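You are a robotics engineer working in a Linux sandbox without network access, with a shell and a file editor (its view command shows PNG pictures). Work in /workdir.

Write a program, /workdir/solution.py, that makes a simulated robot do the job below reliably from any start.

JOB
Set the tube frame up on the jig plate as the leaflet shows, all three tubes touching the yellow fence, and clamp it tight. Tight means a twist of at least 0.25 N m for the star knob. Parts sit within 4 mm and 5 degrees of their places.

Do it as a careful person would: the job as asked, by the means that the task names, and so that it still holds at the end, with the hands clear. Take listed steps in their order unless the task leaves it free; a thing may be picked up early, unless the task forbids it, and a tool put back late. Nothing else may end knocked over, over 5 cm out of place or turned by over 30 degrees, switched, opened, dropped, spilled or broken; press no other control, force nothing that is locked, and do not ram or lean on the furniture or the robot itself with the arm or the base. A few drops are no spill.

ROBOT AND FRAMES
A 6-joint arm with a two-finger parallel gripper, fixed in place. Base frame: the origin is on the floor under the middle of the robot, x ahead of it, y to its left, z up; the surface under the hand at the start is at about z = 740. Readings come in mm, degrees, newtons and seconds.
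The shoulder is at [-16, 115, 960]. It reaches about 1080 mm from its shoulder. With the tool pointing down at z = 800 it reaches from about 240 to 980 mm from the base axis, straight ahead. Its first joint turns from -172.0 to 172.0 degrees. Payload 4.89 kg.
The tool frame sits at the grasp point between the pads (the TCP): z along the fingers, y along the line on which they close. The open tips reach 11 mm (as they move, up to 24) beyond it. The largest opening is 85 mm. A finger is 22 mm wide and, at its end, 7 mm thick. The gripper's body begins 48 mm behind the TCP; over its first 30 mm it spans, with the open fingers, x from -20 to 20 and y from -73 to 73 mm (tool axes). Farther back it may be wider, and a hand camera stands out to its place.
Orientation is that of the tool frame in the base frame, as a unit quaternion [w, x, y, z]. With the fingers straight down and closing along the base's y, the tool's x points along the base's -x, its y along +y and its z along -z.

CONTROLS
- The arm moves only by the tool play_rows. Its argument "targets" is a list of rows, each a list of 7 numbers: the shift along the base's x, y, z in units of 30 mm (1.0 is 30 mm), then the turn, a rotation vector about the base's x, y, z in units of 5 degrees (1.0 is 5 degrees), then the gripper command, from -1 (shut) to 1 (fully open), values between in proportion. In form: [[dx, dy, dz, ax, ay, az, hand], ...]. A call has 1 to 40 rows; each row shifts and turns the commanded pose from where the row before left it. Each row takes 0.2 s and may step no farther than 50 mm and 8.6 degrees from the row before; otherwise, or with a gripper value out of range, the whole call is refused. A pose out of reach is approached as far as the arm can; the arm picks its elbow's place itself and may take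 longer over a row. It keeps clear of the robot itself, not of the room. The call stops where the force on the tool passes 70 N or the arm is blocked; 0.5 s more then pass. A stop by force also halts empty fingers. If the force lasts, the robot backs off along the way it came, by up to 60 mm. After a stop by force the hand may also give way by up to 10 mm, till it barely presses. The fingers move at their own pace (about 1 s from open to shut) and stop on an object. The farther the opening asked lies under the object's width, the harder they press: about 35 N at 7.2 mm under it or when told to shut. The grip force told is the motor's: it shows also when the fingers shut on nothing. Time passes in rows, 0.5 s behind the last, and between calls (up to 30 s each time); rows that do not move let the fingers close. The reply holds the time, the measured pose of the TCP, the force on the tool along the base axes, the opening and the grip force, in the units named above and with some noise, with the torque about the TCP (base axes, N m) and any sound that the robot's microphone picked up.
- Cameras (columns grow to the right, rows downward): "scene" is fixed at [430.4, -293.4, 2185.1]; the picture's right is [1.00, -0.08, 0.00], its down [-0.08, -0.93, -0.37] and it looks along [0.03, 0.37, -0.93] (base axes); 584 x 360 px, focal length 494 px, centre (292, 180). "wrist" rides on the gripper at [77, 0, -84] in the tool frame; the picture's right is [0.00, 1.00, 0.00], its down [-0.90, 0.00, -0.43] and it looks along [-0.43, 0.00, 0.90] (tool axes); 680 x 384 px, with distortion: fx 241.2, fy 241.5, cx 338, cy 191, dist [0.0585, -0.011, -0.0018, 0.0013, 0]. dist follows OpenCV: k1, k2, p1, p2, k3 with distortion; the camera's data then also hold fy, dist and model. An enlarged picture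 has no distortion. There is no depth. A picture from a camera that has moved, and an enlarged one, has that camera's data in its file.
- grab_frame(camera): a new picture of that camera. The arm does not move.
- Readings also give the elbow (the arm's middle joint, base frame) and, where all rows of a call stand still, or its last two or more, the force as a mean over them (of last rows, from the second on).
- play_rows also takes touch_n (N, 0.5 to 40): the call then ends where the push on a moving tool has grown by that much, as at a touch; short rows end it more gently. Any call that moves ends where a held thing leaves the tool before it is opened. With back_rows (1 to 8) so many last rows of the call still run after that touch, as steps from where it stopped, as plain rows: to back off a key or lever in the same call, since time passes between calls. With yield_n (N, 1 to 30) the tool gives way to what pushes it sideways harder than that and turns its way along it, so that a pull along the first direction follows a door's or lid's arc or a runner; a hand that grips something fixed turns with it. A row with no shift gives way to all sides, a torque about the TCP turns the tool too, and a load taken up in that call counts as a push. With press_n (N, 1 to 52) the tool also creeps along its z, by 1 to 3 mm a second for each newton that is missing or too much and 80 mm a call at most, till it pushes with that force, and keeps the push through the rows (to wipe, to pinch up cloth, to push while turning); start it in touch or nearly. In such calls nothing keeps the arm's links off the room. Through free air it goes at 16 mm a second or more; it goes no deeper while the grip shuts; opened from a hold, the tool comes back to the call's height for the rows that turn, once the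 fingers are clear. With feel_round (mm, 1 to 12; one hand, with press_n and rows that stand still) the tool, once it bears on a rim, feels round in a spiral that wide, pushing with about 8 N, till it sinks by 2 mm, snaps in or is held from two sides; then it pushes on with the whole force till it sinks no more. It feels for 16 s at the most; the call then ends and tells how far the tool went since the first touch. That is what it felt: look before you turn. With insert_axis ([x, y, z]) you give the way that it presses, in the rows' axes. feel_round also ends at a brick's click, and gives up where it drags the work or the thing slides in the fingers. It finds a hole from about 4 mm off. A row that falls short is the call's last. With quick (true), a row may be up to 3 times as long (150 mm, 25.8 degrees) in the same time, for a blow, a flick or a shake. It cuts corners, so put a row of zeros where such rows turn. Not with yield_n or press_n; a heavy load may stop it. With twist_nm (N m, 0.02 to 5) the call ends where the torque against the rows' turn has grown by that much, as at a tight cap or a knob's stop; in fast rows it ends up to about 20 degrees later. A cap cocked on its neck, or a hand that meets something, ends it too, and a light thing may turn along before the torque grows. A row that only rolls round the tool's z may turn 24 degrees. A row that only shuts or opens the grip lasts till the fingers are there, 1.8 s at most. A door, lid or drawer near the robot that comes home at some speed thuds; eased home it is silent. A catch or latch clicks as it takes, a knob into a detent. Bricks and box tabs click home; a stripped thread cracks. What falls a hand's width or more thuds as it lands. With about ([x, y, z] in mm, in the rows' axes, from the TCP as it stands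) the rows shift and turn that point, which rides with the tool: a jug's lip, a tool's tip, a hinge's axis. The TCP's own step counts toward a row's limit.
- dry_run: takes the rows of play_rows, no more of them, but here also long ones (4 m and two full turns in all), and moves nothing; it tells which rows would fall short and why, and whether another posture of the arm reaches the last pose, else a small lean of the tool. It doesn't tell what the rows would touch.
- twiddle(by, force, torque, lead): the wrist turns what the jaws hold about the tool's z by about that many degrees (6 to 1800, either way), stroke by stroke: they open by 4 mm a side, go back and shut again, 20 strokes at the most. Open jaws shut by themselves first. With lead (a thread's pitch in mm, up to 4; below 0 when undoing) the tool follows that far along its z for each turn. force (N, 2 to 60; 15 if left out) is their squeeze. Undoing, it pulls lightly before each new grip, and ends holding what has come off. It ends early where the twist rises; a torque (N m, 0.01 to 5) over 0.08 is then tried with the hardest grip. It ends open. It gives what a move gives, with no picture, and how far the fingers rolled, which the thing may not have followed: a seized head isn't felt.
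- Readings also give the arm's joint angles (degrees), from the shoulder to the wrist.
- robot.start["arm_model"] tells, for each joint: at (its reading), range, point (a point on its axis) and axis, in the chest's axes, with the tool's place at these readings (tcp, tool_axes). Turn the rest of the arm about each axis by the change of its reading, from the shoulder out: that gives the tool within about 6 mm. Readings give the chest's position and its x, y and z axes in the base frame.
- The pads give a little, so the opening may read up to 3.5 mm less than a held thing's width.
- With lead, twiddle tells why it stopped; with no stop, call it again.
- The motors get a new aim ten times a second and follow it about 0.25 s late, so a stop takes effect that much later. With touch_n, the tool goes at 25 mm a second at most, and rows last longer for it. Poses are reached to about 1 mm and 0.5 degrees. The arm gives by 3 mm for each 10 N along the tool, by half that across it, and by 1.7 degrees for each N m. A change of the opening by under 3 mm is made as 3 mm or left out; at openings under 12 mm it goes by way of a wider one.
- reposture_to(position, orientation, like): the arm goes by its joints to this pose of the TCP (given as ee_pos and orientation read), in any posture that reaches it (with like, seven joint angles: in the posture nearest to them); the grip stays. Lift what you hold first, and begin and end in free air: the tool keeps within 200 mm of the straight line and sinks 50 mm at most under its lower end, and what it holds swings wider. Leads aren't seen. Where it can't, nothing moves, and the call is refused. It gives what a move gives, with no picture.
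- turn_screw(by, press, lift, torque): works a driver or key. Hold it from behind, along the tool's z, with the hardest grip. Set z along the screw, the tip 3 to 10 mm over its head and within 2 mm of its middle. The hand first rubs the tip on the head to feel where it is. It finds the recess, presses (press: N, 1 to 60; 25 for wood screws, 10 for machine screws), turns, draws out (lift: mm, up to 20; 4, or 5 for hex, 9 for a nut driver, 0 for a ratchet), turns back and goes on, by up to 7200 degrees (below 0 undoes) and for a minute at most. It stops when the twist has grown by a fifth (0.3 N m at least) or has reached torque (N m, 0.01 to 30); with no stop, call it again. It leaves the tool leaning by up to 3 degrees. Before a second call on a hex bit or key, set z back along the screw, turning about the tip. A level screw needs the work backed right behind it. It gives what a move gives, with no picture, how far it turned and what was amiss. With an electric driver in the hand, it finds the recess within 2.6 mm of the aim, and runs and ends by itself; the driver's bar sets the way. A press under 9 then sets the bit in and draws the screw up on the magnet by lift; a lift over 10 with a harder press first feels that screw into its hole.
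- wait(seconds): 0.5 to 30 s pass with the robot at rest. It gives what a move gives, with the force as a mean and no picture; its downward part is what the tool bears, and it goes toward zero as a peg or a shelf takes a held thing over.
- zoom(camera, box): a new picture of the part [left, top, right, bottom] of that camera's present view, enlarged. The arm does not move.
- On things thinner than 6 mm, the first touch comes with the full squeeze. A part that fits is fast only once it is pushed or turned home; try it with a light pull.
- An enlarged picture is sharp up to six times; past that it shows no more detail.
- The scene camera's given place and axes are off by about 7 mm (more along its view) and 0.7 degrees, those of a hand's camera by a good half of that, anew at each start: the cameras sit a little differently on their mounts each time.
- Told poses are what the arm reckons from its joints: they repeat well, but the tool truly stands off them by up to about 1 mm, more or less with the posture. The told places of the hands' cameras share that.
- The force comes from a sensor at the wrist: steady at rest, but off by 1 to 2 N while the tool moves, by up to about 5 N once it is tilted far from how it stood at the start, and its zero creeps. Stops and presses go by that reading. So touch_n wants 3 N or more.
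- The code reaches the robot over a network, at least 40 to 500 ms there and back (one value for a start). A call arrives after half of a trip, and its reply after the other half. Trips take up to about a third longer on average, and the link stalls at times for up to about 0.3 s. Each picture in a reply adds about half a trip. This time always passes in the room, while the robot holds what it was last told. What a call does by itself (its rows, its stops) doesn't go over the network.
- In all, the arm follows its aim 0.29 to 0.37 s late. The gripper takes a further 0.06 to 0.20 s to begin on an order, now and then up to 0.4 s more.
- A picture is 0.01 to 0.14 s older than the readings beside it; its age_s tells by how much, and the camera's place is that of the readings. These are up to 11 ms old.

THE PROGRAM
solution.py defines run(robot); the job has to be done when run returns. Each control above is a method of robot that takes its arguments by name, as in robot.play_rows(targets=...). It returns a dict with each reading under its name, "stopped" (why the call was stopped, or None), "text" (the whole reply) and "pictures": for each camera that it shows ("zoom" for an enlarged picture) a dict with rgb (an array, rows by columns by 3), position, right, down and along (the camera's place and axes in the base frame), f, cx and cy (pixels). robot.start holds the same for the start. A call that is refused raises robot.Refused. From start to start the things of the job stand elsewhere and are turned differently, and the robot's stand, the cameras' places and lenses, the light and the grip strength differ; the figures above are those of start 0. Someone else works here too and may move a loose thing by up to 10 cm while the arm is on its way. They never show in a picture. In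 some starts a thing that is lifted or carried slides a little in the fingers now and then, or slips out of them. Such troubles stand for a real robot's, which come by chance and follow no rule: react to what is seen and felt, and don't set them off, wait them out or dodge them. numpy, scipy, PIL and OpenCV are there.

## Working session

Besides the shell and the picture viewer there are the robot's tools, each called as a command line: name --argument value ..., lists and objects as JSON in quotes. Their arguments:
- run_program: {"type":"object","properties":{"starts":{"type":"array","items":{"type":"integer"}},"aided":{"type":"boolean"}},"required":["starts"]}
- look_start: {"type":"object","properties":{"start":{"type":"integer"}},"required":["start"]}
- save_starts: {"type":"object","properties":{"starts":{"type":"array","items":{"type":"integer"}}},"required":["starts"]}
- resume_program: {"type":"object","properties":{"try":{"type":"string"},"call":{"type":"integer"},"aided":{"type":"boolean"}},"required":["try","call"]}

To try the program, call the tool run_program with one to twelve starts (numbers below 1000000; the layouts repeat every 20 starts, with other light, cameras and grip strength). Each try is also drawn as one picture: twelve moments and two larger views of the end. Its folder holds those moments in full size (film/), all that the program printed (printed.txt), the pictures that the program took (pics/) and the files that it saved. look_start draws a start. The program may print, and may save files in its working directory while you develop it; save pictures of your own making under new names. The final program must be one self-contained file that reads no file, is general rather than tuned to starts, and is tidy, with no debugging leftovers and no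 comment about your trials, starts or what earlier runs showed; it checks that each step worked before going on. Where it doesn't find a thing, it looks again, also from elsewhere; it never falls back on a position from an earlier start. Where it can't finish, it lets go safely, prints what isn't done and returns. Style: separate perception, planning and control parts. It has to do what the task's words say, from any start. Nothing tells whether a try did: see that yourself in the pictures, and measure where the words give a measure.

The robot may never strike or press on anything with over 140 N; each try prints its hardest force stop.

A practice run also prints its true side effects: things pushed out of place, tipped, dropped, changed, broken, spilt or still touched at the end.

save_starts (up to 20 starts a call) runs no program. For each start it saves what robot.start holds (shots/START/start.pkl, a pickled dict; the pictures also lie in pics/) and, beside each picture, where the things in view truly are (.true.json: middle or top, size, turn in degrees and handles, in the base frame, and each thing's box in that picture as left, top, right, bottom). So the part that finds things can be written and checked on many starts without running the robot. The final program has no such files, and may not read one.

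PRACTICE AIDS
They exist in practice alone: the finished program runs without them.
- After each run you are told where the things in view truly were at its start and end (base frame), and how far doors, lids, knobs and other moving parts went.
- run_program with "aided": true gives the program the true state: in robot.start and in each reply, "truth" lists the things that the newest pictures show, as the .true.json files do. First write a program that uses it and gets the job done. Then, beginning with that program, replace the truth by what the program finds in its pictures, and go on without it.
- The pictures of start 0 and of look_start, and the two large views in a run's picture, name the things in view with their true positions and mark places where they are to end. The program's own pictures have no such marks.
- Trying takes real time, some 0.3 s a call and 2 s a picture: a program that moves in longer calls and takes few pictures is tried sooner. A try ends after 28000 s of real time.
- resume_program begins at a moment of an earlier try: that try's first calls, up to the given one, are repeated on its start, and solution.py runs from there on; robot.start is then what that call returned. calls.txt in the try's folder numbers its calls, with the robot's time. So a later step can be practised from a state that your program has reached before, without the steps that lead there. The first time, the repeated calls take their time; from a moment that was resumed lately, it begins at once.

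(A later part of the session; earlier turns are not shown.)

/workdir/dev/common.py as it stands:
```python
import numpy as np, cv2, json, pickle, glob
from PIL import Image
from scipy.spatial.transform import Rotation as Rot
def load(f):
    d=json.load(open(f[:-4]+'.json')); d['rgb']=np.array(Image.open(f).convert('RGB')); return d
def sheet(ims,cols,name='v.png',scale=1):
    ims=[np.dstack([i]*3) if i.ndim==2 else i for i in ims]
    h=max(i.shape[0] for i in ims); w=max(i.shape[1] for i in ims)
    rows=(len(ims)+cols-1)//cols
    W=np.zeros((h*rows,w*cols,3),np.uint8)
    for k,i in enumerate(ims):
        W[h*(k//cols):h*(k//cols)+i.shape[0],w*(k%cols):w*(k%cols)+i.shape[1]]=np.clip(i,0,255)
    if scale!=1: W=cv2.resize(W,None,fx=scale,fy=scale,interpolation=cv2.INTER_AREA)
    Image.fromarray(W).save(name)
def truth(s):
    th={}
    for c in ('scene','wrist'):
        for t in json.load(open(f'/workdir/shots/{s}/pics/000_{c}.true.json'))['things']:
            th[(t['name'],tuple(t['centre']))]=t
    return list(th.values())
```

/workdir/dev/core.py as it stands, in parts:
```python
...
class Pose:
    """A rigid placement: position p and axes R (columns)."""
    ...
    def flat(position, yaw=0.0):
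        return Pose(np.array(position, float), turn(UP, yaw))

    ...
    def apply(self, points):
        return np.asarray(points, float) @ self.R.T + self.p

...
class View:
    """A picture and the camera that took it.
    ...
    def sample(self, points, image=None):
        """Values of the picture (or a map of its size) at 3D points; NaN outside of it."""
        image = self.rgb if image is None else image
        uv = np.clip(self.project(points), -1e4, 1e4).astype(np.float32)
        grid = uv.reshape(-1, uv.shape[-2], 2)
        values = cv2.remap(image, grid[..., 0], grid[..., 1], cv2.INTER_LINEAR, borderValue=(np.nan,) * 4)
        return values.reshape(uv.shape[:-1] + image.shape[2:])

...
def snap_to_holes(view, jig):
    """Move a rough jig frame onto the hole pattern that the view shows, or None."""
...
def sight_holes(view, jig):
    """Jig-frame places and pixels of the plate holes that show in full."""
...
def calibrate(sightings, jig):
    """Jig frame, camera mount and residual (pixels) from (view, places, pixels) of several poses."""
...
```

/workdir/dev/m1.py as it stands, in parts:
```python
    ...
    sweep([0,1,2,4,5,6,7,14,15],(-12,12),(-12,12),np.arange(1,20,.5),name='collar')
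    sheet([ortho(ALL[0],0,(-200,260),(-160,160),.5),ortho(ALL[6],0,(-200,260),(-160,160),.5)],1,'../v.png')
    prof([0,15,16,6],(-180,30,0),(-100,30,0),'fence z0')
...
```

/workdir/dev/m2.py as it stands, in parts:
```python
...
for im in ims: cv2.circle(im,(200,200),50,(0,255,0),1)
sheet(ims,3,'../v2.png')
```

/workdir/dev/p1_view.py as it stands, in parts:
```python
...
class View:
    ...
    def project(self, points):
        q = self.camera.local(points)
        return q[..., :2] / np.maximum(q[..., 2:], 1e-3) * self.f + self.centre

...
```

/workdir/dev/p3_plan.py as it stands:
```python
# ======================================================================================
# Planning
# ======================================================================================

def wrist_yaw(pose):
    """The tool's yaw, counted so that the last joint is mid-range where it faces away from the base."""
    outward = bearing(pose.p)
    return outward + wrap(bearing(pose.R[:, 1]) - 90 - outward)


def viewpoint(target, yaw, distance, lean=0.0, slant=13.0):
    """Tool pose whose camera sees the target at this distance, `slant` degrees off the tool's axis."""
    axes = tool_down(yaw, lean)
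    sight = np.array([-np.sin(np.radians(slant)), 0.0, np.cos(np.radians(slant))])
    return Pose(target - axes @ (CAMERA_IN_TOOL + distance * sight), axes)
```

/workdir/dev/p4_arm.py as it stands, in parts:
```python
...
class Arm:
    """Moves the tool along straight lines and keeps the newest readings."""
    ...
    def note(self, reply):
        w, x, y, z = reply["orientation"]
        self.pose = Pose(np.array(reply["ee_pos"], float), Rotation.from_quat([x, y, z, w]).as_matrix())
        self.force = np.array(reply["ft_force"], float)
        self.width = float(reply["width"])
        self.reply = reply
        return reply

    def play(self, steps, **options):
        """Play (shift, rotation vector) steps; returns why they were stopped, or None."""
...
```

run_program --starts '[11,12,13,14,15,16,17,18,19]'

```text
start 11: the program ran to its end; ended at 33 s after 20 calls; force stops 0; side effects: none; picture: runs/008_start11/film.png
truly, at the start (base frame, mm): stop pin middle [568.0, 60.0, 759.0], turned -114.0 degrees; stop pin middle [495.0, 168.0, 759.0], turned 16.0 degrees; stop pin middle [543.0, 239.0, 759.0], turned 94.0 degrees; stop pin middle [769.0, 438.0, 759.0], turned -92.0 degrees; long square tube middle [276.0, 499.0, 755.0], turned 20.0 degrees; long square tube middle [222.0, 757.0, 755.0], turned 44.0 degrees; short square tube middle [241.0, 626.0, 755.0], turned 52.0 degrees; clamp bar middle [815.0, 233.0, 747.0], turned 67.0 degrees; star knob middle [651.0, 47.0, 755.0], turned -124.0 degrees; leaflet middle [608.0, 655.0, 873.0], turned -45.0 degrees
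truly, at the end (base frame, mm): stop pin middle [568.0, 60.0, 759.0], turned -114.0 degrees; stop pin middle [495.0, 168.0, 759.0], turned 16.0 degrees; stop pin middle [543.0, 239.0, 759.0], turned 94.0 degrees; stop pin middle [769.0, 438.0, 759.0], turned -92.0 degrees; long square tube middle [276.0, 499.0, 755.0], turned 20.0 degrees; long square tube middle [222.0, 757.0, 755.0], turned 44.0 degrees; short square tube middle [241.0, 626.0, 755.0], turned 52.0 degrees; clamp bar middle [815.0, 233.0, 747.0], turned 67.0 degrees; star knob middle [651.0, 47.0, 755.0], turned -124.0 degrees; leaflet middle [608.0, 655.0, 873.0], turned -45.0 degrees
cal [18, 15, 19, 15, 18] [477.4 376.9 764. ] -45.28 [ 0.92 -2.09 -5.78 -0.21  0.02 -0.27] 0.056341343968242086

start 12: the program ran to its end; ended at 35 s after 20 calls; force stops 0; side effects: none; picture: runs/008_start12/film.png
truly, at the start (base frame, mm): stop pin middle [653.0, 167.0, 759.0], turned -144.0 degrees; stop pin middle [630.0, 65.0, 752.0], turned 117.0 degrees; stop pin middle [770.0, 406.0, 759.0], turned 66.0 degrees; stop pin middle [791.0, 272.0, 759.0], turned -70.0 degrees; long square tube middle [507.0, 496.0, 755.0], turned 65.0 degrees; long square tube middle [401.0, 515.0, 755.0], turned 43.0 degrees; short square tube middle [435.0, 705.0, 755.0], turned 160.0 degrees; clamp bar middle [867.0, 300.0, 747.0], turned -156.0 degrees; star knob middle [921.0, 56.0, 755.0], turned 147.0 degrees
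truly, at the end (base frame, mm): stop pin middle [653.0, 167.0, 759.0], turned -144.0 degrees; stop pin middle [630.0, 65.0, 752.0], turned 117.0 degrees; stop pin middle [770.0, 406.0, 759.0], turned 66.0 degrees; stop pin middle [791.0, 272.0, 759.0], turned -70.0 degrees; long square tube middle [507.0, 496.0, 755.0], turned 65.0 degrees; long square tube middle [401.0, 515.0, 755.0], turned 43.0 degrees; short square tube middle [435.0, 705.0, 755.0], turned 160.0 degrees; clamp bar middle [867.0, 300.0, 747.0], turned -156.0 degrees; star knob middle [921.0, 56.0, 755.0], turned 147.0 degrees
cal [13, 14, 18, 12, 18] [618.7 307.9 764.2] -44.99 [ 0.95  0.18 -6.23 -0.16 -0.11 -0.16] 0.13079345782554697

start 13: the program ran to its end; ended at 30 s after 20 calls; force stops 0; side effects: none; picture: runs/008_start13/film.png
truly, at the start (base frame, mm): stop pin middle [668.0, 88.0, 759.0], turned 176.0 degrees; stop pin middle [441.0, 220.0, 759.0], turned 59.0 degrees; stop pin middle [799.0, 366.0, 759.0], turned 4.0 degrees; stop pin middle [674.0, 17.0, 759.0], turned -130.0 degrees; long square tube middle [650.0, 444.0, 755.0], turned -63.0 degrees; long square tube middle [258.0, 617.0, 755.0], turned -163.0 degrees; short square tube middle [337.0, 485.0, 755.0], turned 104.0 degrees; clamp bar middle [753.0, 107.0, 747.0], turned -150.0 degrees; star knob middle [511.0, 155.0, 755.0], turned -56.0 degrees; leaflet middle [706.0, 655.0, 873.0], turned -41.0 degrees
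truly, at the end (base frame, mm): stop pin middle [668.0, 88.0, 759.0], turned 176.0 degrees; stop pin middle [799.0, 366.0, 759.0], turned 4.0 degrees; stop pin middle [674.0, 17.0, 759.0], turned -130.0 degrees; long square tube middle [650.0, 444.0, 755.0], turned -63.0 degrees; long square tube middle [258.0, 617.0, 755.0], turned -163.0 degrees; short square tube middle [337.0, 485.0, 755.0], turned 104.0 degrees; clamp bar middle [753.0, 107.0, 747.0], turned -150.0 degrees; star knob middle [511.0, 155.0, 755.0], turned -56.0 degrees; leaflet middle [706.0, 655.0, 873.0], turned -41.0 degrees
cal [17, 16, 19, 14, 18] [512.4 343.4 763.6] -45.25 [ 0.47 -0.84  1.57 -0.3   0.14  0.28] 0.11987953490535119

start 14: the program ran to its end; ended at 27 s after 20 calls; force stops 0; side effects: none; picture: runs/008_start14/film.png
truly, at the start (base frame, mm): stop pin middle [982.0, 375.0, 759.0], turned 112.0 degrees; stop pin middle [819.0, 232.0, 759.0], turned 12.0 degrees; stop pin middle [801.0, 512.0, 759.0], turned 172.0 degrees; stop pin middle [546.0, 314.0, 759.0], turned -151.0 degrees; long square tube middle [504.0, 660.0, 755.0], turned -120.0 degrees; long square tube middle [400.0, 661.0, 755.0], turned 47.0 degrees; short square tube middle [396.0, 786.0, 755.0], turned -12.0 degrees; clamp bar middle [853.0, 125.0, 747.0], turned -34.0 degrees; star knob middle [702.0, 337.0, 755.0], turned 76.0 degrees
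truly, at the end (base frame, mm): stop pin middle [982.0, 375.0, 759.0], turned 112.0 degrees; stop pin middle [819.0, 232.0, 759.0], turned 12.0 degrees; stop pin middle [801.0, 512.0, 759.0], turned 172.0 degrees; stop pin middle [546.0, 314.0, 759.0], turned -151.0 degrees; long square tube middle [504.0, 660.0, 755.0], turned -120.0 degrees; long square tube middle [400.0, 661.0, 755.0], turned 47.0 degrees; short square tube middle [396.0, 786.0, 755.0], turned -12.0 degrees; clamp bar middle [853.0, 125.0, 747.0], turned -34.0 degrees; star knob middle [702.0, 337.0, 755.0], turned 76.0 degrees
cal [18, 16, 19, 13, 19] [619.5 448.7 764.7] -44.85 [ 1.85 -4.21  5.23  0.66  0.32 -0.43] 0.09975571149425377

start 15: the program ran to its end; ended at 33 s after 20 calls; force stops 0; side effects: none; picture: runs/008_start15/film.png
truly, at the start (base frame, mm): stop pin middle [490.0, 197.0, 759.0], turned -77.0 degrees; stop pin middle [671.0, 171.0, 759.0], turned 156.0 degrees; stop pin middle [431.0, 267.0, 759.0], turned 171.0 degrees; stop pin middle [729.0, 204.0, 759.0], turned 84.0 degrees; long square tube middle [314.0, 820.0, 755.0], turned 74.0 degrees; long square tube middle [347.0, 560.0, 755.0], turned 43.0 degrees; short square tube middle [223.0, 662.0, 755.0], turned -138.0 degrees; clamp bar middle [900.0, 351.0, 747.0], turned 126.0 degrees; star knob middle [785.0, 91.0, 755.0], turned -33.0 degrees
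truly, at the end (base frame, mm): stop pin middle [671.0, 171.0, 759.0], turned 156.0 degrees; stop pin middle [729.0, 204.0, 759.0], turned 84.0 degrees; long square tube middle [314.0, 820.0, 755.0], turned 74.0 degrees; long square tube middle [347.0, 560.0, 755.0], turned 43.0 degrees; short square tube middle [223.0, 662.0, 755.0], turned -138.0 degrees; clamp bar middle [900.0, 351.0, 747.0], turned 126.0 degrees; star knob middle [785.0, 91.0, 755.0], turned -33.0 degrees; leaflet middle [625.0, 686.0, 873.0], turned -51.0 degrees
cal [17, 20, 19, 16, 18] [512.3 413.5 763.5] -44.84 [-2.36 -0.95  6.15 -0.09  0.2   0.09] 0.14713971547772076

start 16: the program ran to its end; ended at 26 s after 20 calls; force stops 0; side effects: none; picture: runs/008_start16/film.png
truly, at the start (base frame, mm): stop pin middle [1002.0, 188.0, 759.0], turned 23.0 degrees; stop pin middle [857.0, 421.0, 759.0], turned -146.0 degrees; stop pin middle [711.0, 295.0, 759.0], turned 55.0 degrees; stop pin middle [803.0, 488.0, 759.0], turned -168.0 degrees; long square tube middle [506.0, 579.0, 755.0], turned 51.0 degrees; long square tube middle [434.0, 634.0, 755.0], turned 64.0 degrees; short square tube middle [277.0, 664.0, 755.0], turned 122.0 degrees; clamp bar middle [856.0, 169.0, 747.0], turned -52.0 degrees; star knob middle [589.0, 236.0, 755.0], turned -134.0 degrees
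truly, at the end (base frame, mm): stop pin middle [1002.0, 188.0, 759.0], turned 23.0 degrees; stop pin middle [857.0, 421.0, 759.0], turned -146.0 degrees; stop pin middle [711.0, 295.0, 759.0], turned 55.0 degrees; stop pin middle [803.0, 488.0, 759.0], turned -168.0 degrees; long square tube middle [506.0, 579.0, 755.0], turned 51.0 degrees; long square tube middle [434.0, 634.0, 755.0], turned 64.0 degrees; short square tube middle [277.0, 664.0, 755.0], turned 122.0 degrees; clamp bar middle [856.0, 169.0, 747.0], turned -52.0 degrees; star knob middle [589.0, 236.0, 755.0], turned -134.0 degrees
cal [20, 19, 19, 18, 19] [654.3 413.5 763.7] -44.52 [ 2.56 -0.63  5.79 -0.51  0.32 -0.18] 0.09419661314223049

start 17: the program ran to its end; ended at 39 s after 20 calls; force stops 0; side effects: none; picture: runs/008_start17/film.png
truly, at the start (base frame, mm): stop pin middle [590.0, 42.0, 759.0], turned 38.0 degrees; stop pin middle [819.0, 326.0, 759.0], turned -6.0 degrees; stop pin middle [744.0, 387.0, 759.0], turned -87.0 degrees; stop pin middle [584.0, 472.0, 759.0], turned 1.0 degrees; long square tube middle [419.0, 559.0, 755.0], turned -122.0 degrees; long square tube middle [313.0, 588.0, 755.0], turned 37.0 degrees; short square tube middle [362.0, 742.0, 755.0], turned -150.0 degrees; clamp bar middle [695.0, 110.0, 747.0], turned 143.0 degrees; star knob middle [856.0, 146.0, 755.0], turned 111.0 degrees
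truly, at the end (base frame, mm): stop pin middle [819.0, 326.0, 759.0], turned -6.0 degrees; stop pin middle [744.0, 387.0, 759.0], turned -87.0 degrees; stop pin middle [584.0, 472.0, 759.0], turned 1.0 degrees; long square tube middle [419.0, 559.0, 755.0], turned -122.0 degrees; long square tube middle [313.0, 588.0, 755.0], turned 37.0 degrees; short square tube middle [362.0, 742.0, 755.0], turned -150.0 degrees; clamp bar middle [695.0, 110.0, 747.0], turned 143.0 degrees; star knob middle [856.0, 146.0, 755.0], turned 111.0 degrees; leaflet middle [768.0, 575.0, 873.0], turned -48.0 degrees
cal [16, 19, 19, 15, 16] [512.6 343.2 764.1] -45.1 [-1.73 -1.48 -6.89  0.04  0.02  0.2 ] 0.0984934130050732

start 18: the program ran to its end; ended at 32 s after 20 calls; force stops 0; side effects: none; picture: runs/008_start18/film.png
truly, at the start (base frame, mm): stop pin middle [573.0, 59.0, 759.0], turned -137.0 degrees; stop pin middle [694.0, 4.0, 759.0], turned -116.0 degrees; stop pin middle [619.0, -28.0, 759.0], turned 32.0 degrees; stop pin middle [485.0, 104.0, 759.0], turned 34.0 degrees; long square tube middle [347.0, 366.0, 755.0], turned 39.0 degrees; long square tube middle [283.0, 413.0, 755.0], turned 56.0 degrees; short square tube middle [198.0, 530.0, 755.0], turned -33.0 degrees; clamp bar middle [860.0, 41.0, 747.0], turned -162.0 degrees; star knob middle [790.0, -66.0, 755.0], turned 6.0 degrees
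truly, at the end (base frame, mm): stop pin middle [619.0, -28.0, 759.0], turned 32.0 degrees; long square tube middle [347.0, 366.0, 755.0], turned 39.0 degrees; long square tube middle [283.0, 413.0, 755.0], turned 56.0 degrees; short square tube middle [198.0, 530.0, 755.0], turned -33.0 degrees; clamp bar middle [860.0, 41.0, 747.0], turned -162.0 degrees; star knob middle [790.0, -66.0, 755.0], turned 6.0 degrees; leaflet middle [756.0, 455.0, 873.0], turned -61.0 degrees
cal [15, 13, 19, 13, 18] [548.1 236.5 763.6] -45.0 [ 3.24  1.71 -6.67 -0.17 -0.4  -0.2 ] 0.09378961852672774

start 19: the program ran to its end; ended at 30 s after 20 calls; force stops 0; side effects: none; picture: runs/008_start19/film.png
truly, at the start (base frame, mm): stop pin middle [680.0, 265.0, 759.0], turned 27.0 degrees; stop pin middle [493.0, 141.0, 759.0], turned -67.0 degrees; stop pin middle [907.0, 119.0, 759.0], turned 115.0 degrees; stop pin middle [612.0, 62.0, 759.0], turned 110.0 degrees; long square tube middle [461.0, 548.0, 755.0], turned 38.0 degrees; long square tube middle [310.0, 494.0, 755.0], turned 47.0 degrees; short square tube middle [181.0, 487.0, 755.0], turned 23.0 degrees; clamp bar middle [764.0, 121.0, 747.0], turned 140.0 degrees; star knob middle [703.0, -38.0, 755.0], turned 146.0 degrees
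truly, at the end (base frame, mm): stop pin middle [680.0, 265.0, 759.0], turned 27.0 degrees; stop pin middle [907.0, 119.0, 759.0], turned 115.0 degrees; stop pin middle [612.0, 62.0, 759.0], turned 110.0 degrees; long square tube middle [461.0, 548.0, 755.0], turned 38.0 degrees; long square tube middle [310.0, 494.0, 755.0], turned 47.0 degrees; short square tube middle [181.0, 487.0, 755.0], turned 23.0 degrees; clamp bar middle [764.0, 121.0, 747.0], turned 140.0 degrees; star knob middle [703.0, -38.0, 755.0], turned 146.0 degrees; leaflet middle [773.0, 459.0, 873.0], turned -54.0 degrees
cal [19, 18, 19, 15, 17] [548.2 307.8 764.2] -44.92 [ 4.19  1.26 -2.21 -0.13 -0.11  0.04] 0.11379485167411474
```

```bash
cd /workdir/dev; cat > data.py <<'EOF'
from common import *
from core import *
import os
def rundir(s): return [d for d in sorted(glob.glob(f'/workdir/runs/00[678]_start{s}'))][-1]
def survey(s):
    d=rundir(s); fs=sorted(glob.glob(d+'/pics/*zoom.png'))
    cf=d+'/cal2.pkl'
    if not os.path.exists(cf):
        c=pickle.load(open(d+'/cal.pkl','rb')); jig=Pose.flat(c['p'],c['yaw']); S=[]
        for f in fs[:5]:
            v=View(load(f)); S.append((v,*sight_holes(v,snap_to_holes(v,jig))))
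        jig,m,e=calibrate(S,jig); print(s,[len(x[1]) for x in S],jig.p.round(1),round(jig.yaw,2),m.round(2),round(e,2))
        pickle.dump(dict(p=jig.p,yaw=jig.yaw,mount=m),open(cf,'wb'))
    c=pickle.load(open(cf,'rb'))
    return Pose.flat(c['p'],c['yaw']),[View(load(f),c['mount']) for f in fs]
def ortho(v,jig,z,xr,yr,res):
    X,Y=np.meshgrid(np.arange(*xr,res),np.arange(yr[1],yr[0],-res))
    return v.sample(jig.apply(np.stack([X,Y,X*0+z],-1)))
EOF
cat > t3.py <<'EOF'
from data import *
ims=[];L=[]
for s in range(20):
    jig,vs=survey(s)
    o=[ortho(v,jig,0,(-700,650),(-260,330),2) for v in vs[5:8]]
    X=np.arange(-700,650,2)[None,:,None]
    im=np.nan_to_num(np.where(X<-190,o[0],np.where(X<130,o[1],o[2]))).astype(np.uint8).copy()
    cv2.putText(im,str(s),(5,25),0,1,(0,255,0),2); ims.append(im)
    l=vs[8].rgb[::-1,::-1]; L.append(l)
sheet(ims[:10],2,'../v.png'); sheet(ims[10:],2,'../v2.png'); sheet(L,4,'../v3.png',.7)
EOF
python3 t3.py
```

```text
0 [15, 17, 19, 17, 19] [548.7 237.4 764.1] -45.08 [ 1.58 -2.36 -5.25  0.05  0.12 -0.3 ] 0.08
1 [16, 17, 18, 12, 17] [618.8 449.1 763.5] -44.98 [ 1.18  2.53 -1.76  0.18  0.21 -0.01] 0.09
2 [14, 15, 19, 11, 17] [548.1 237.5 763.6] -45.06 [-4.68 -0.24 -6.75 -0.02  0.13 -0.13] 0.11
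3 [15, 15, 17, 11, 20] [442.1 412.8 763.9] -45.11 [-0.36  0.92  0.51 -0.22 -0.11  0.03] 0.08
4 [17, 16, 19, 16, 18] [618.7 308.2 764.2] -44.85 [-2.01 -1.49  4.37  0.04  0.42  0.1 ] 0.09
5 [17, 16, 18, 16, 19] [654.3 414.5 764.1] -44.96 [-2.88  0.89 -5.36 -0.55  0.04 -0.26] 0.09
6 [17, 18, 19, 16, 18] [617.9 379.1 763.2] -44.99 [ 5.28 -5.24  3.24  0.06  0.27 -0.18] 0.09
7 [13, 17, 18, 12, 16] [548.1 519.4 764.2] -44.8 [ 0.57 -1.96 -3.15  0.48  0.37 -0.23] 0.12
8 [17, 18, 18, 15, 18] [512.3 343.4 763.8] -44.77 [ 2.59 -2.3  -3.04 -0.42 -0.4   0.25] 0.1
9 [16, 18, 19, 15, 19] [477.  449.7 763.7] -44.9 [ 1.57  0.46  2.11 -0.27 -0.24  0.07] 0.07
10 [17, 18, 19, 13, 18] [547.3 448.8 764.5] -44.87 [-3.67 -0.8  -3.22 -0.23  0.2  -0.04] 0.11
11 [17, 15, 19, 15, 18] [477.4 376.9 764. ] -45.29 [ 0.94 -2.1  -5.77 -0.21  0.02 -0.26] 0.06
12 [13, 14, 18, 12, 18] [618.7 307.9 764.2] -44.99 [ 0.95  0.18 -6.23 -0.16 -0.11 -0.15] 0.13
13 [17, 16, 19, 14, 18] [512.4 343.4 763.6] -45.25 [ 0.47 -0.84  1.57 -0.3   0.13  0.28] 0.12
14 [18, 16, 19, 13, 19] [619.5 448.7 764.7] -44.85 [ 1.85 -4.21  5.23  0.66  0.32 -0.43] 0.1
15 [17, 20, 19, 16, 18] [512.3 413.5 763.6] -44.84 [-2.36 -0.94  6.15 -0.09  0.2   0.09] 0.15
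16 [20, 19, 19, 18, 19] [654.3 413.5 763.7] -44.52 [ 2.56 -0.63  5.79 -0.51  0.32 -0.18] 0.1
17 [16, 19, 19, 15, 16] [512.6 343.2 764.1] -45.1 [-1.73 -1.48 -6.89  0.04  0.02  0.2 ] 0.1
18 [15, 13, 19, 13, 18] [548.1 236.5 763.6] -44.99 [ 3.24  1.71 -6.67 -0.17 -0.4  -0.2 ] 0.09
19 [19, 18, 19, 15, 17] [548.2 307.8 764.2] -44.92 [ 4.19  1.26 -2.21 -0.13 -0.11  0.04] 0.11
```

View /workdir/v.png

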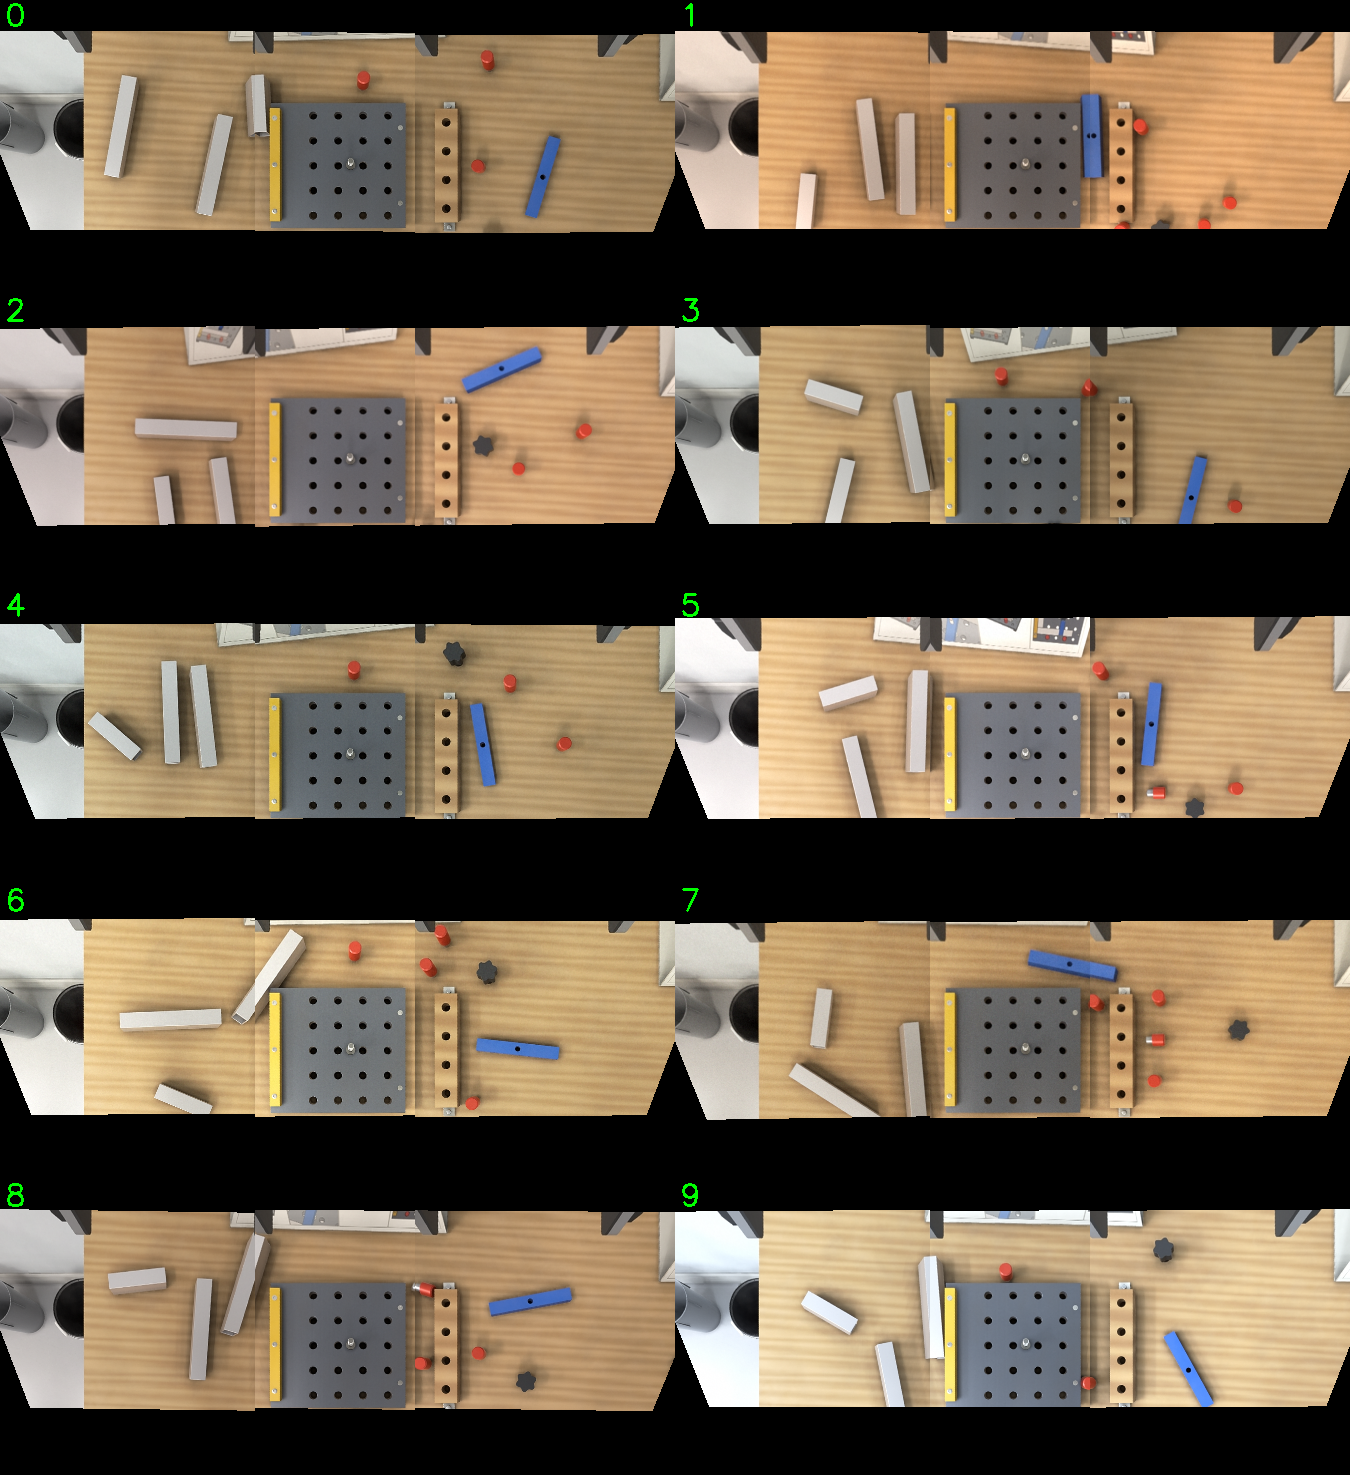

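View /workdir/v2.png

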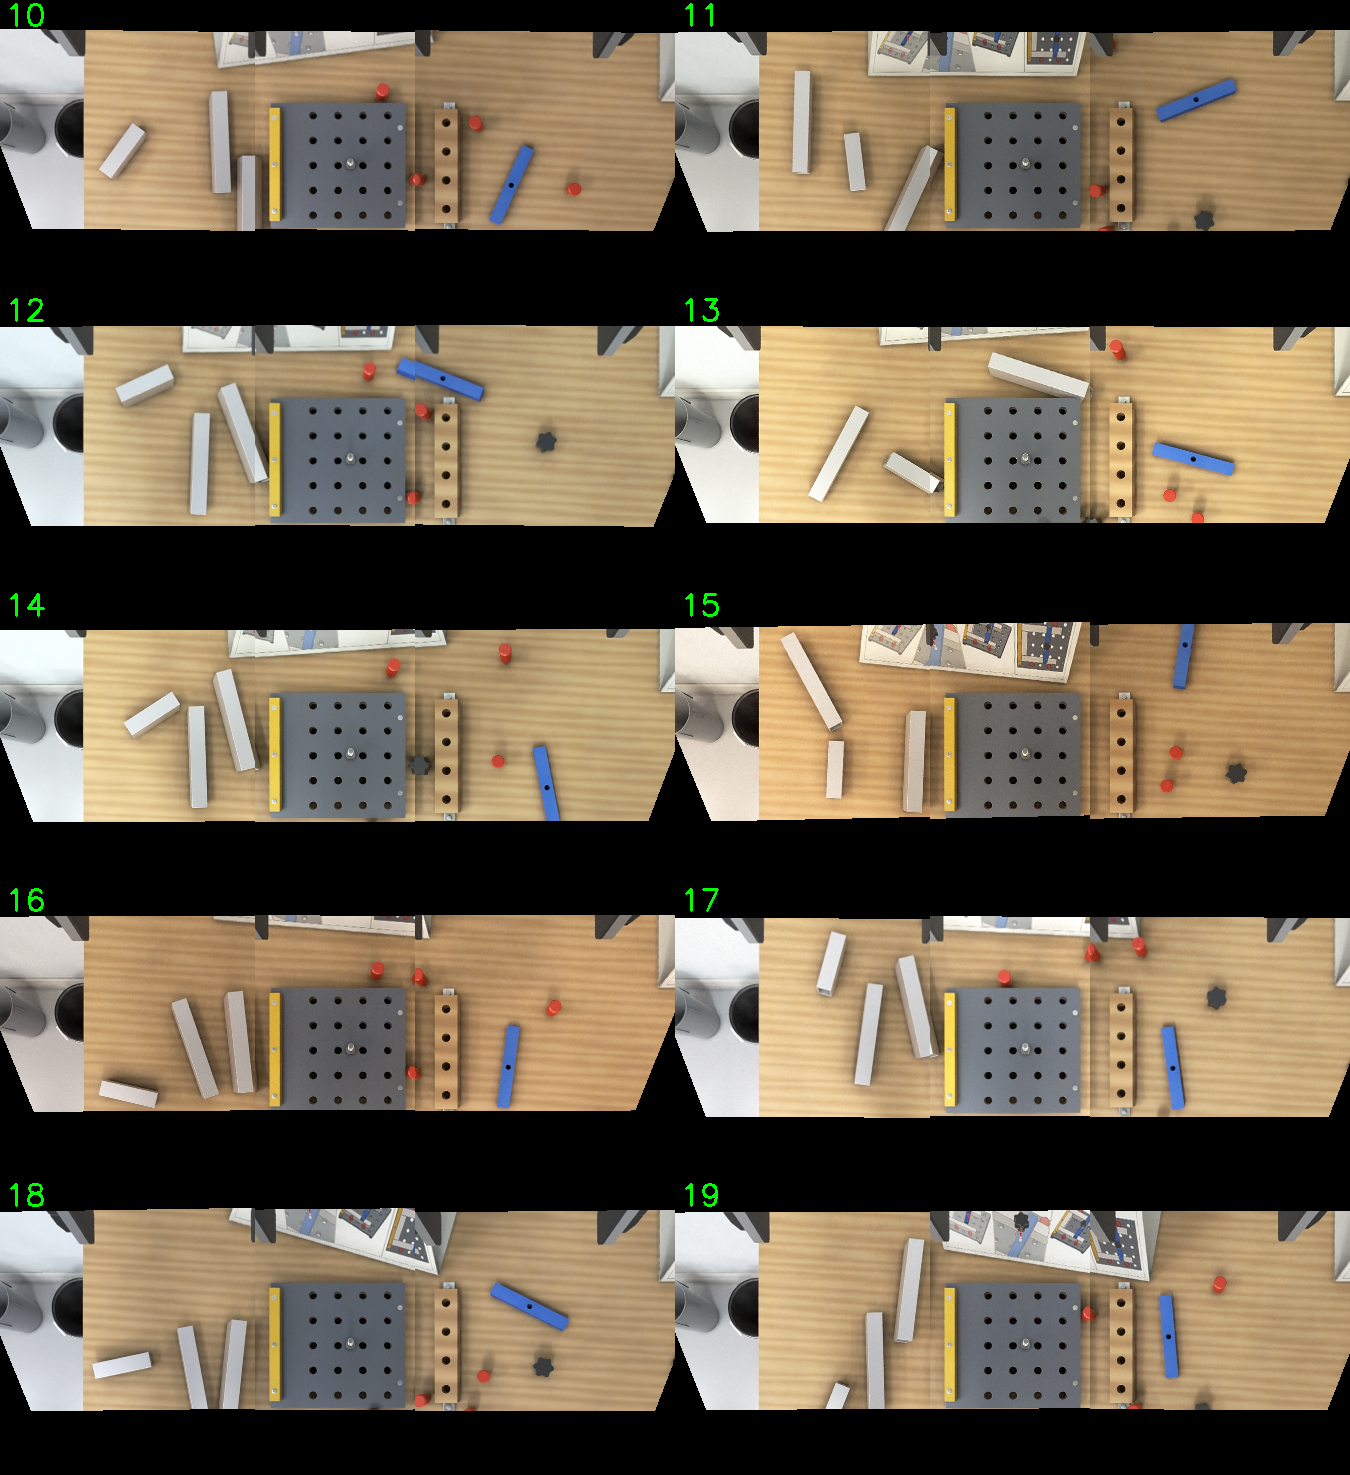

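View /workdir/v3.png

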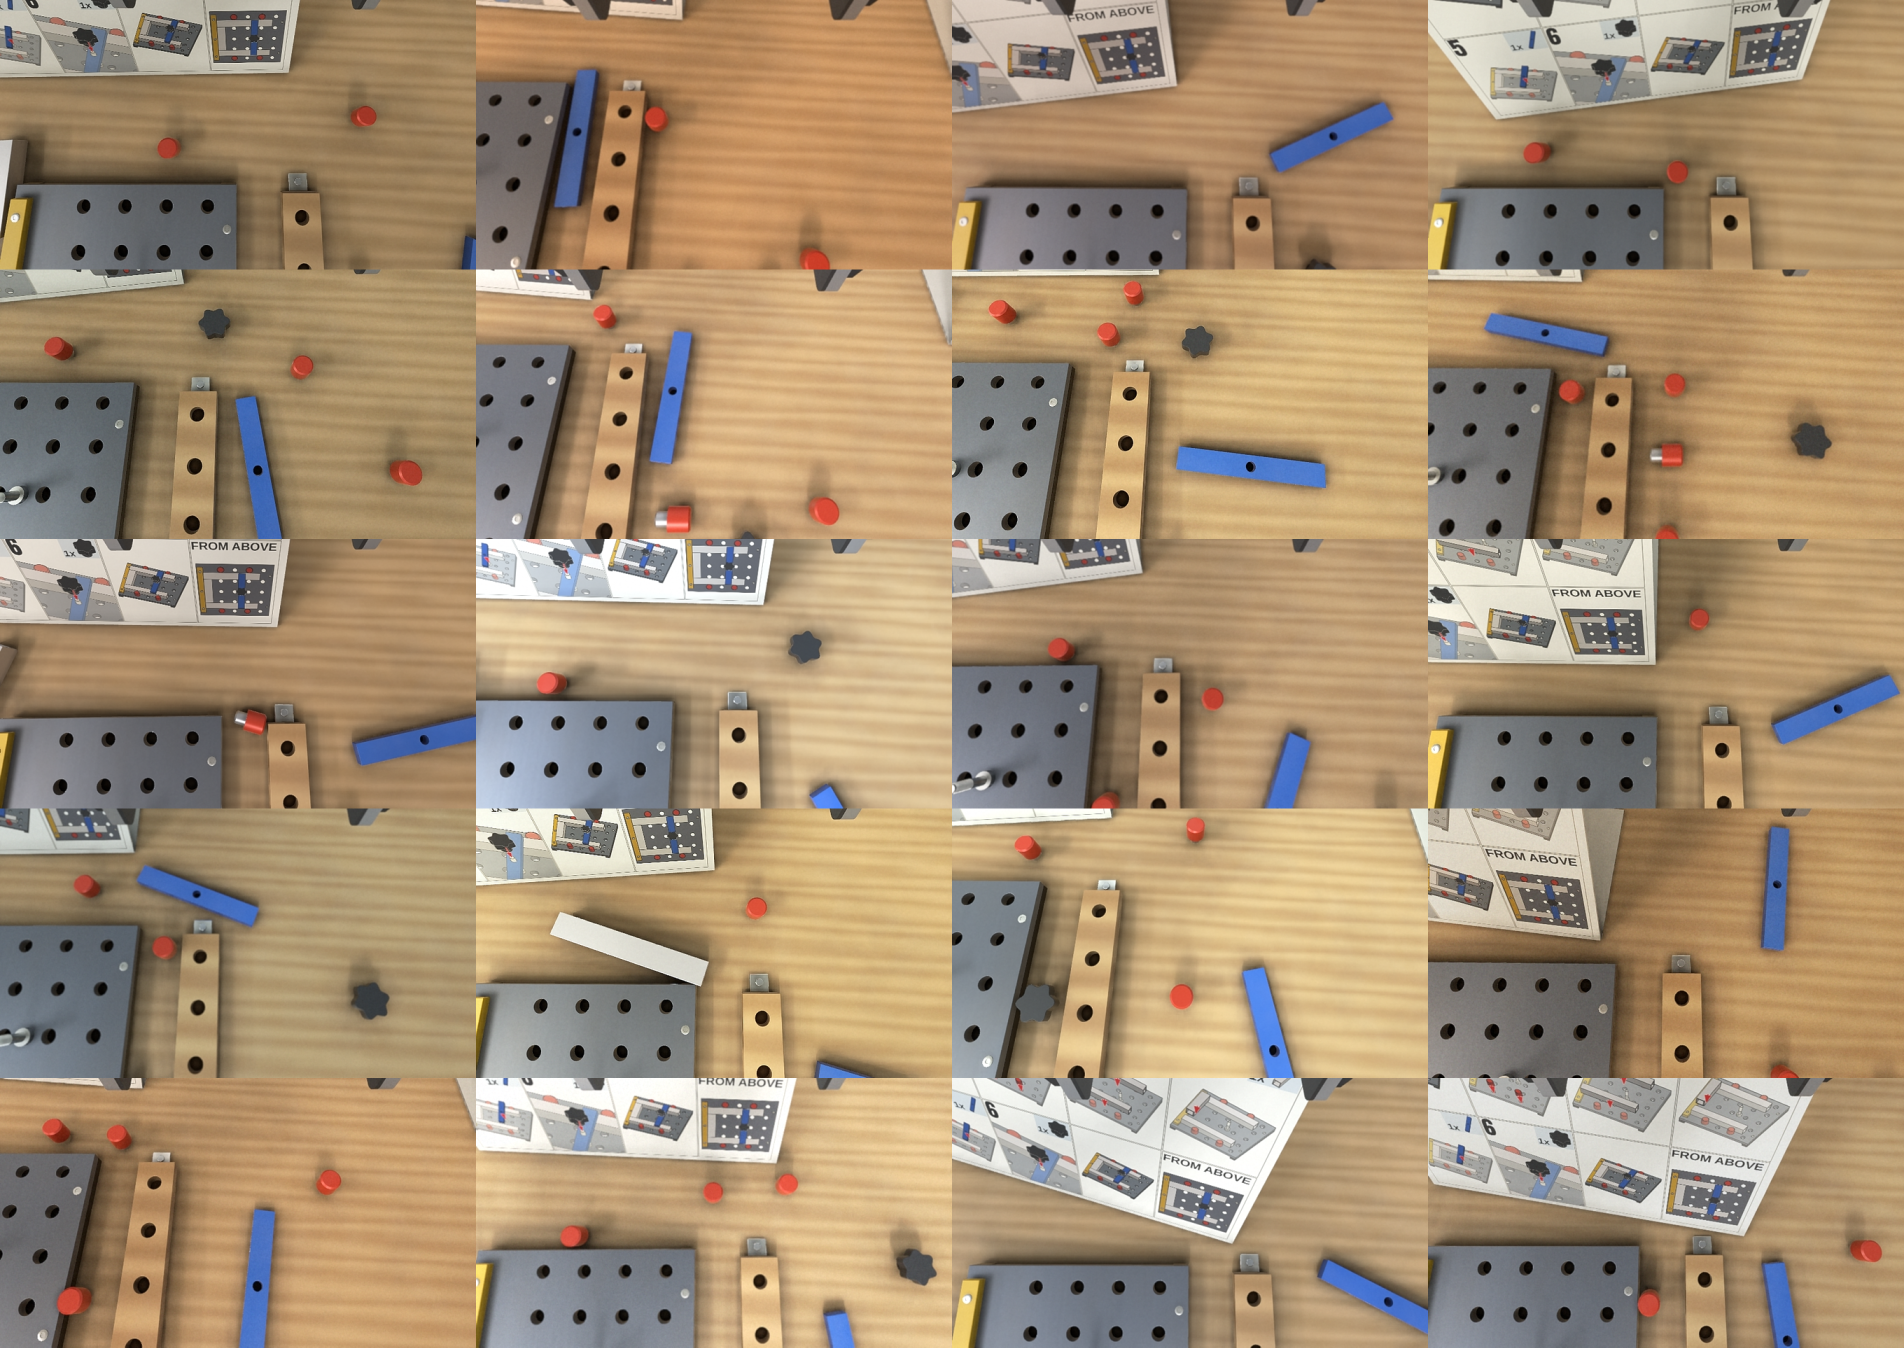

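```bash
cd /workdir/dev; cat > job1.py <<'EOF'
def run(robot):
    import pickle
    arm=Arm(robot)
    sc=View(robot.start['pictures']['scene'])
    P=np.array([560,60,1150.])
    d=sc.camera.p-P; d/=np.linalg.norm(d)
    log=[]
    def shot(half=40):
        uv=sc.project(arm.pose.apply([0,0,-50]))
        r=robot.zoom(camera='scene',box=[int(uv[0]-half*1.62),int(uv[1]-half),int(uv[0]+half*1.62),int(uv[1]+half)])
        log.append((arm.pose.p,arm.pose.R,arm.width,r['pictures']['zoom']))
        print(arm.pose.p,arm.width,arm.reply['stopped'])
    z=np.array([1,0,0.]); z-=d*(z@d); z/=np.linalg.norm(z)
    x=-d*-1; y=np.cross(z,x)
    R=np.stack([x,y,z],1)
    P2=P+z*100
    q=Rotation.from_matrix(R).as_quat()
    arm.note(robot.reposture_to(position=P2.tolist(),orientation=[q[3],q[0],q[1],q[2]]))
    for w in (85,55,45,37,25,0):
        arm.command=w/42.5-1; arm.play([(np.zeros(3),np.zeros(3))]*3); shot(50); 
        robot.grab_frame(camera='wrist')
    arm.command=0
    arm.play([(np.zeros(3),z*7.5)]*12+[(np.zeros(3),np.zeros(3))]*2); shot(70)
    pickle.dump(log,open('log.pkl','wb'))
EOF
cat p0_head.py p1_view.py p3_plan.py p4_arm.py job1.py > ../solution.py
```

```text
(no output)
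```

run_program --starts '[0]'

```text
start 0: the program ran to its end; ended at 19 s after 21 calls; force stops 0; side effects: none; picture: runs/009_start0/film.png
truly, at the start (base frame, mm): stop pin middle [685.0, 338.0, 759.0], turned 86.0 degrees; stop pin middle [890.0, 190.0, 759.0], turned -139.0 degrees; stop pin middle [531.0, 5.0, 759.0], turned 137.0 degrees; stop pin middle [727.0, 54.0, 759.0], turned -31.0 degrees; long square tube middle [278.0, 616.0, 755.0], turned 35.0 degrees; long square tube middle [356.0, 430.0, 755.0], turned 33.0 degrees; short square tube middle [504.0, 452.0, 755.0], turned 48.0 degrees; clamp bar middle [805.0, -52.0, 747.0], turned 118.0 degrees; star knob middle [630.0, -73.0, 755.0], turned -168.0 degrees; leaflet middle [785.0, 515.0, 873.0], turned -44.0 degrees
truly, at the end (base frame, mm): stop pin middle [685.0, 338.0, 759.0], turned 86.0 degrees; stop pin middle [890.0, 190.0, 759.0], turned -139.0 degrees; stop pin middle [531.0, 5.0, 759.0], turned 137.0 degrees; stop pin middle [727.0, 54.0, 759.0], turned -31.0 degrees; long square tube middle [278.0, 616.0, 755.0], turned 35.0 degrees; long square tube middle [356.0, 430.0, 755.0], turned 33.0 degrees; short square tube middle [504.0, 452.0, 755.0], turned 48.0 degrees; clamp bar middle [805.0, -52.0, 747.0], turned 118.0 degrees; star knob middle [630.0, -73.0, 755.0], turned -168.0 degrees
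[ 659.2   56.4 1161.4] 85.3 None
[ 659.1   56.4 1161.4] 55.2 None
[ 659.2   56.4 1161.4] 45.2 None
[ 659.2   56.4 1161.4] 37.2 None
[ 659.2   56.4 1161.4] 25.2 None
[ 659.2   56.4 1161.4] 0.0 None
[ 659.1   56.5 1161.3] 42.0 None
```

```bash
cd /workdir/dev; cat > t4.py <<'EOF'
from data import *
d=sorted(glob.glob('/workdir/runs/*_start0'))[-1]
log=pickle.load(open(d+'/log.pkl','rb'))
ims=[]
for k,(p,R,w,pic) in enumerate(log):
    v=View(pic); T=Pose(p,R)
    if k<6:
        Y,Z=np.meshgrid(np.arange(-90,90,.4),np.arange(-150,40,.4)); P=np.stack([Y*0,Y,Z],-1)
    else:
        Y,Z=np.meshgrid(np.arange(-90,150,.55),np.arange(-220,40,.55)); P=np.stack([Y,Y*0,Z],-1)
    im=np.clip(np.nan_to_num(v.sample(T.apply(P)))/255,0,1)**.6*255; im=im.astype(np.uint8).copy()
    for a in range(-220,160,20):
        i=np.argmin(abs(Y[0]-a)); j=np.argmin(abs(Z[:,0]-a))
        if 0<i<Y.shape[1]-1: im[::4,i]=(0,255,0) if a else (255,0,0)
        if 0<j<Y.shape[0]-1: im[j,::4]=(0,255,0) if a else (255,0,0)
    cv2.putText(im,str(w),(5,25),0,.8,(255,0,0),2); ims.append(im)
sheet([ims[i] for i in (0,2,3,4,5,6)],3,'../v.png')
EOF
python3 t4.py
```

```text
(no output)
```

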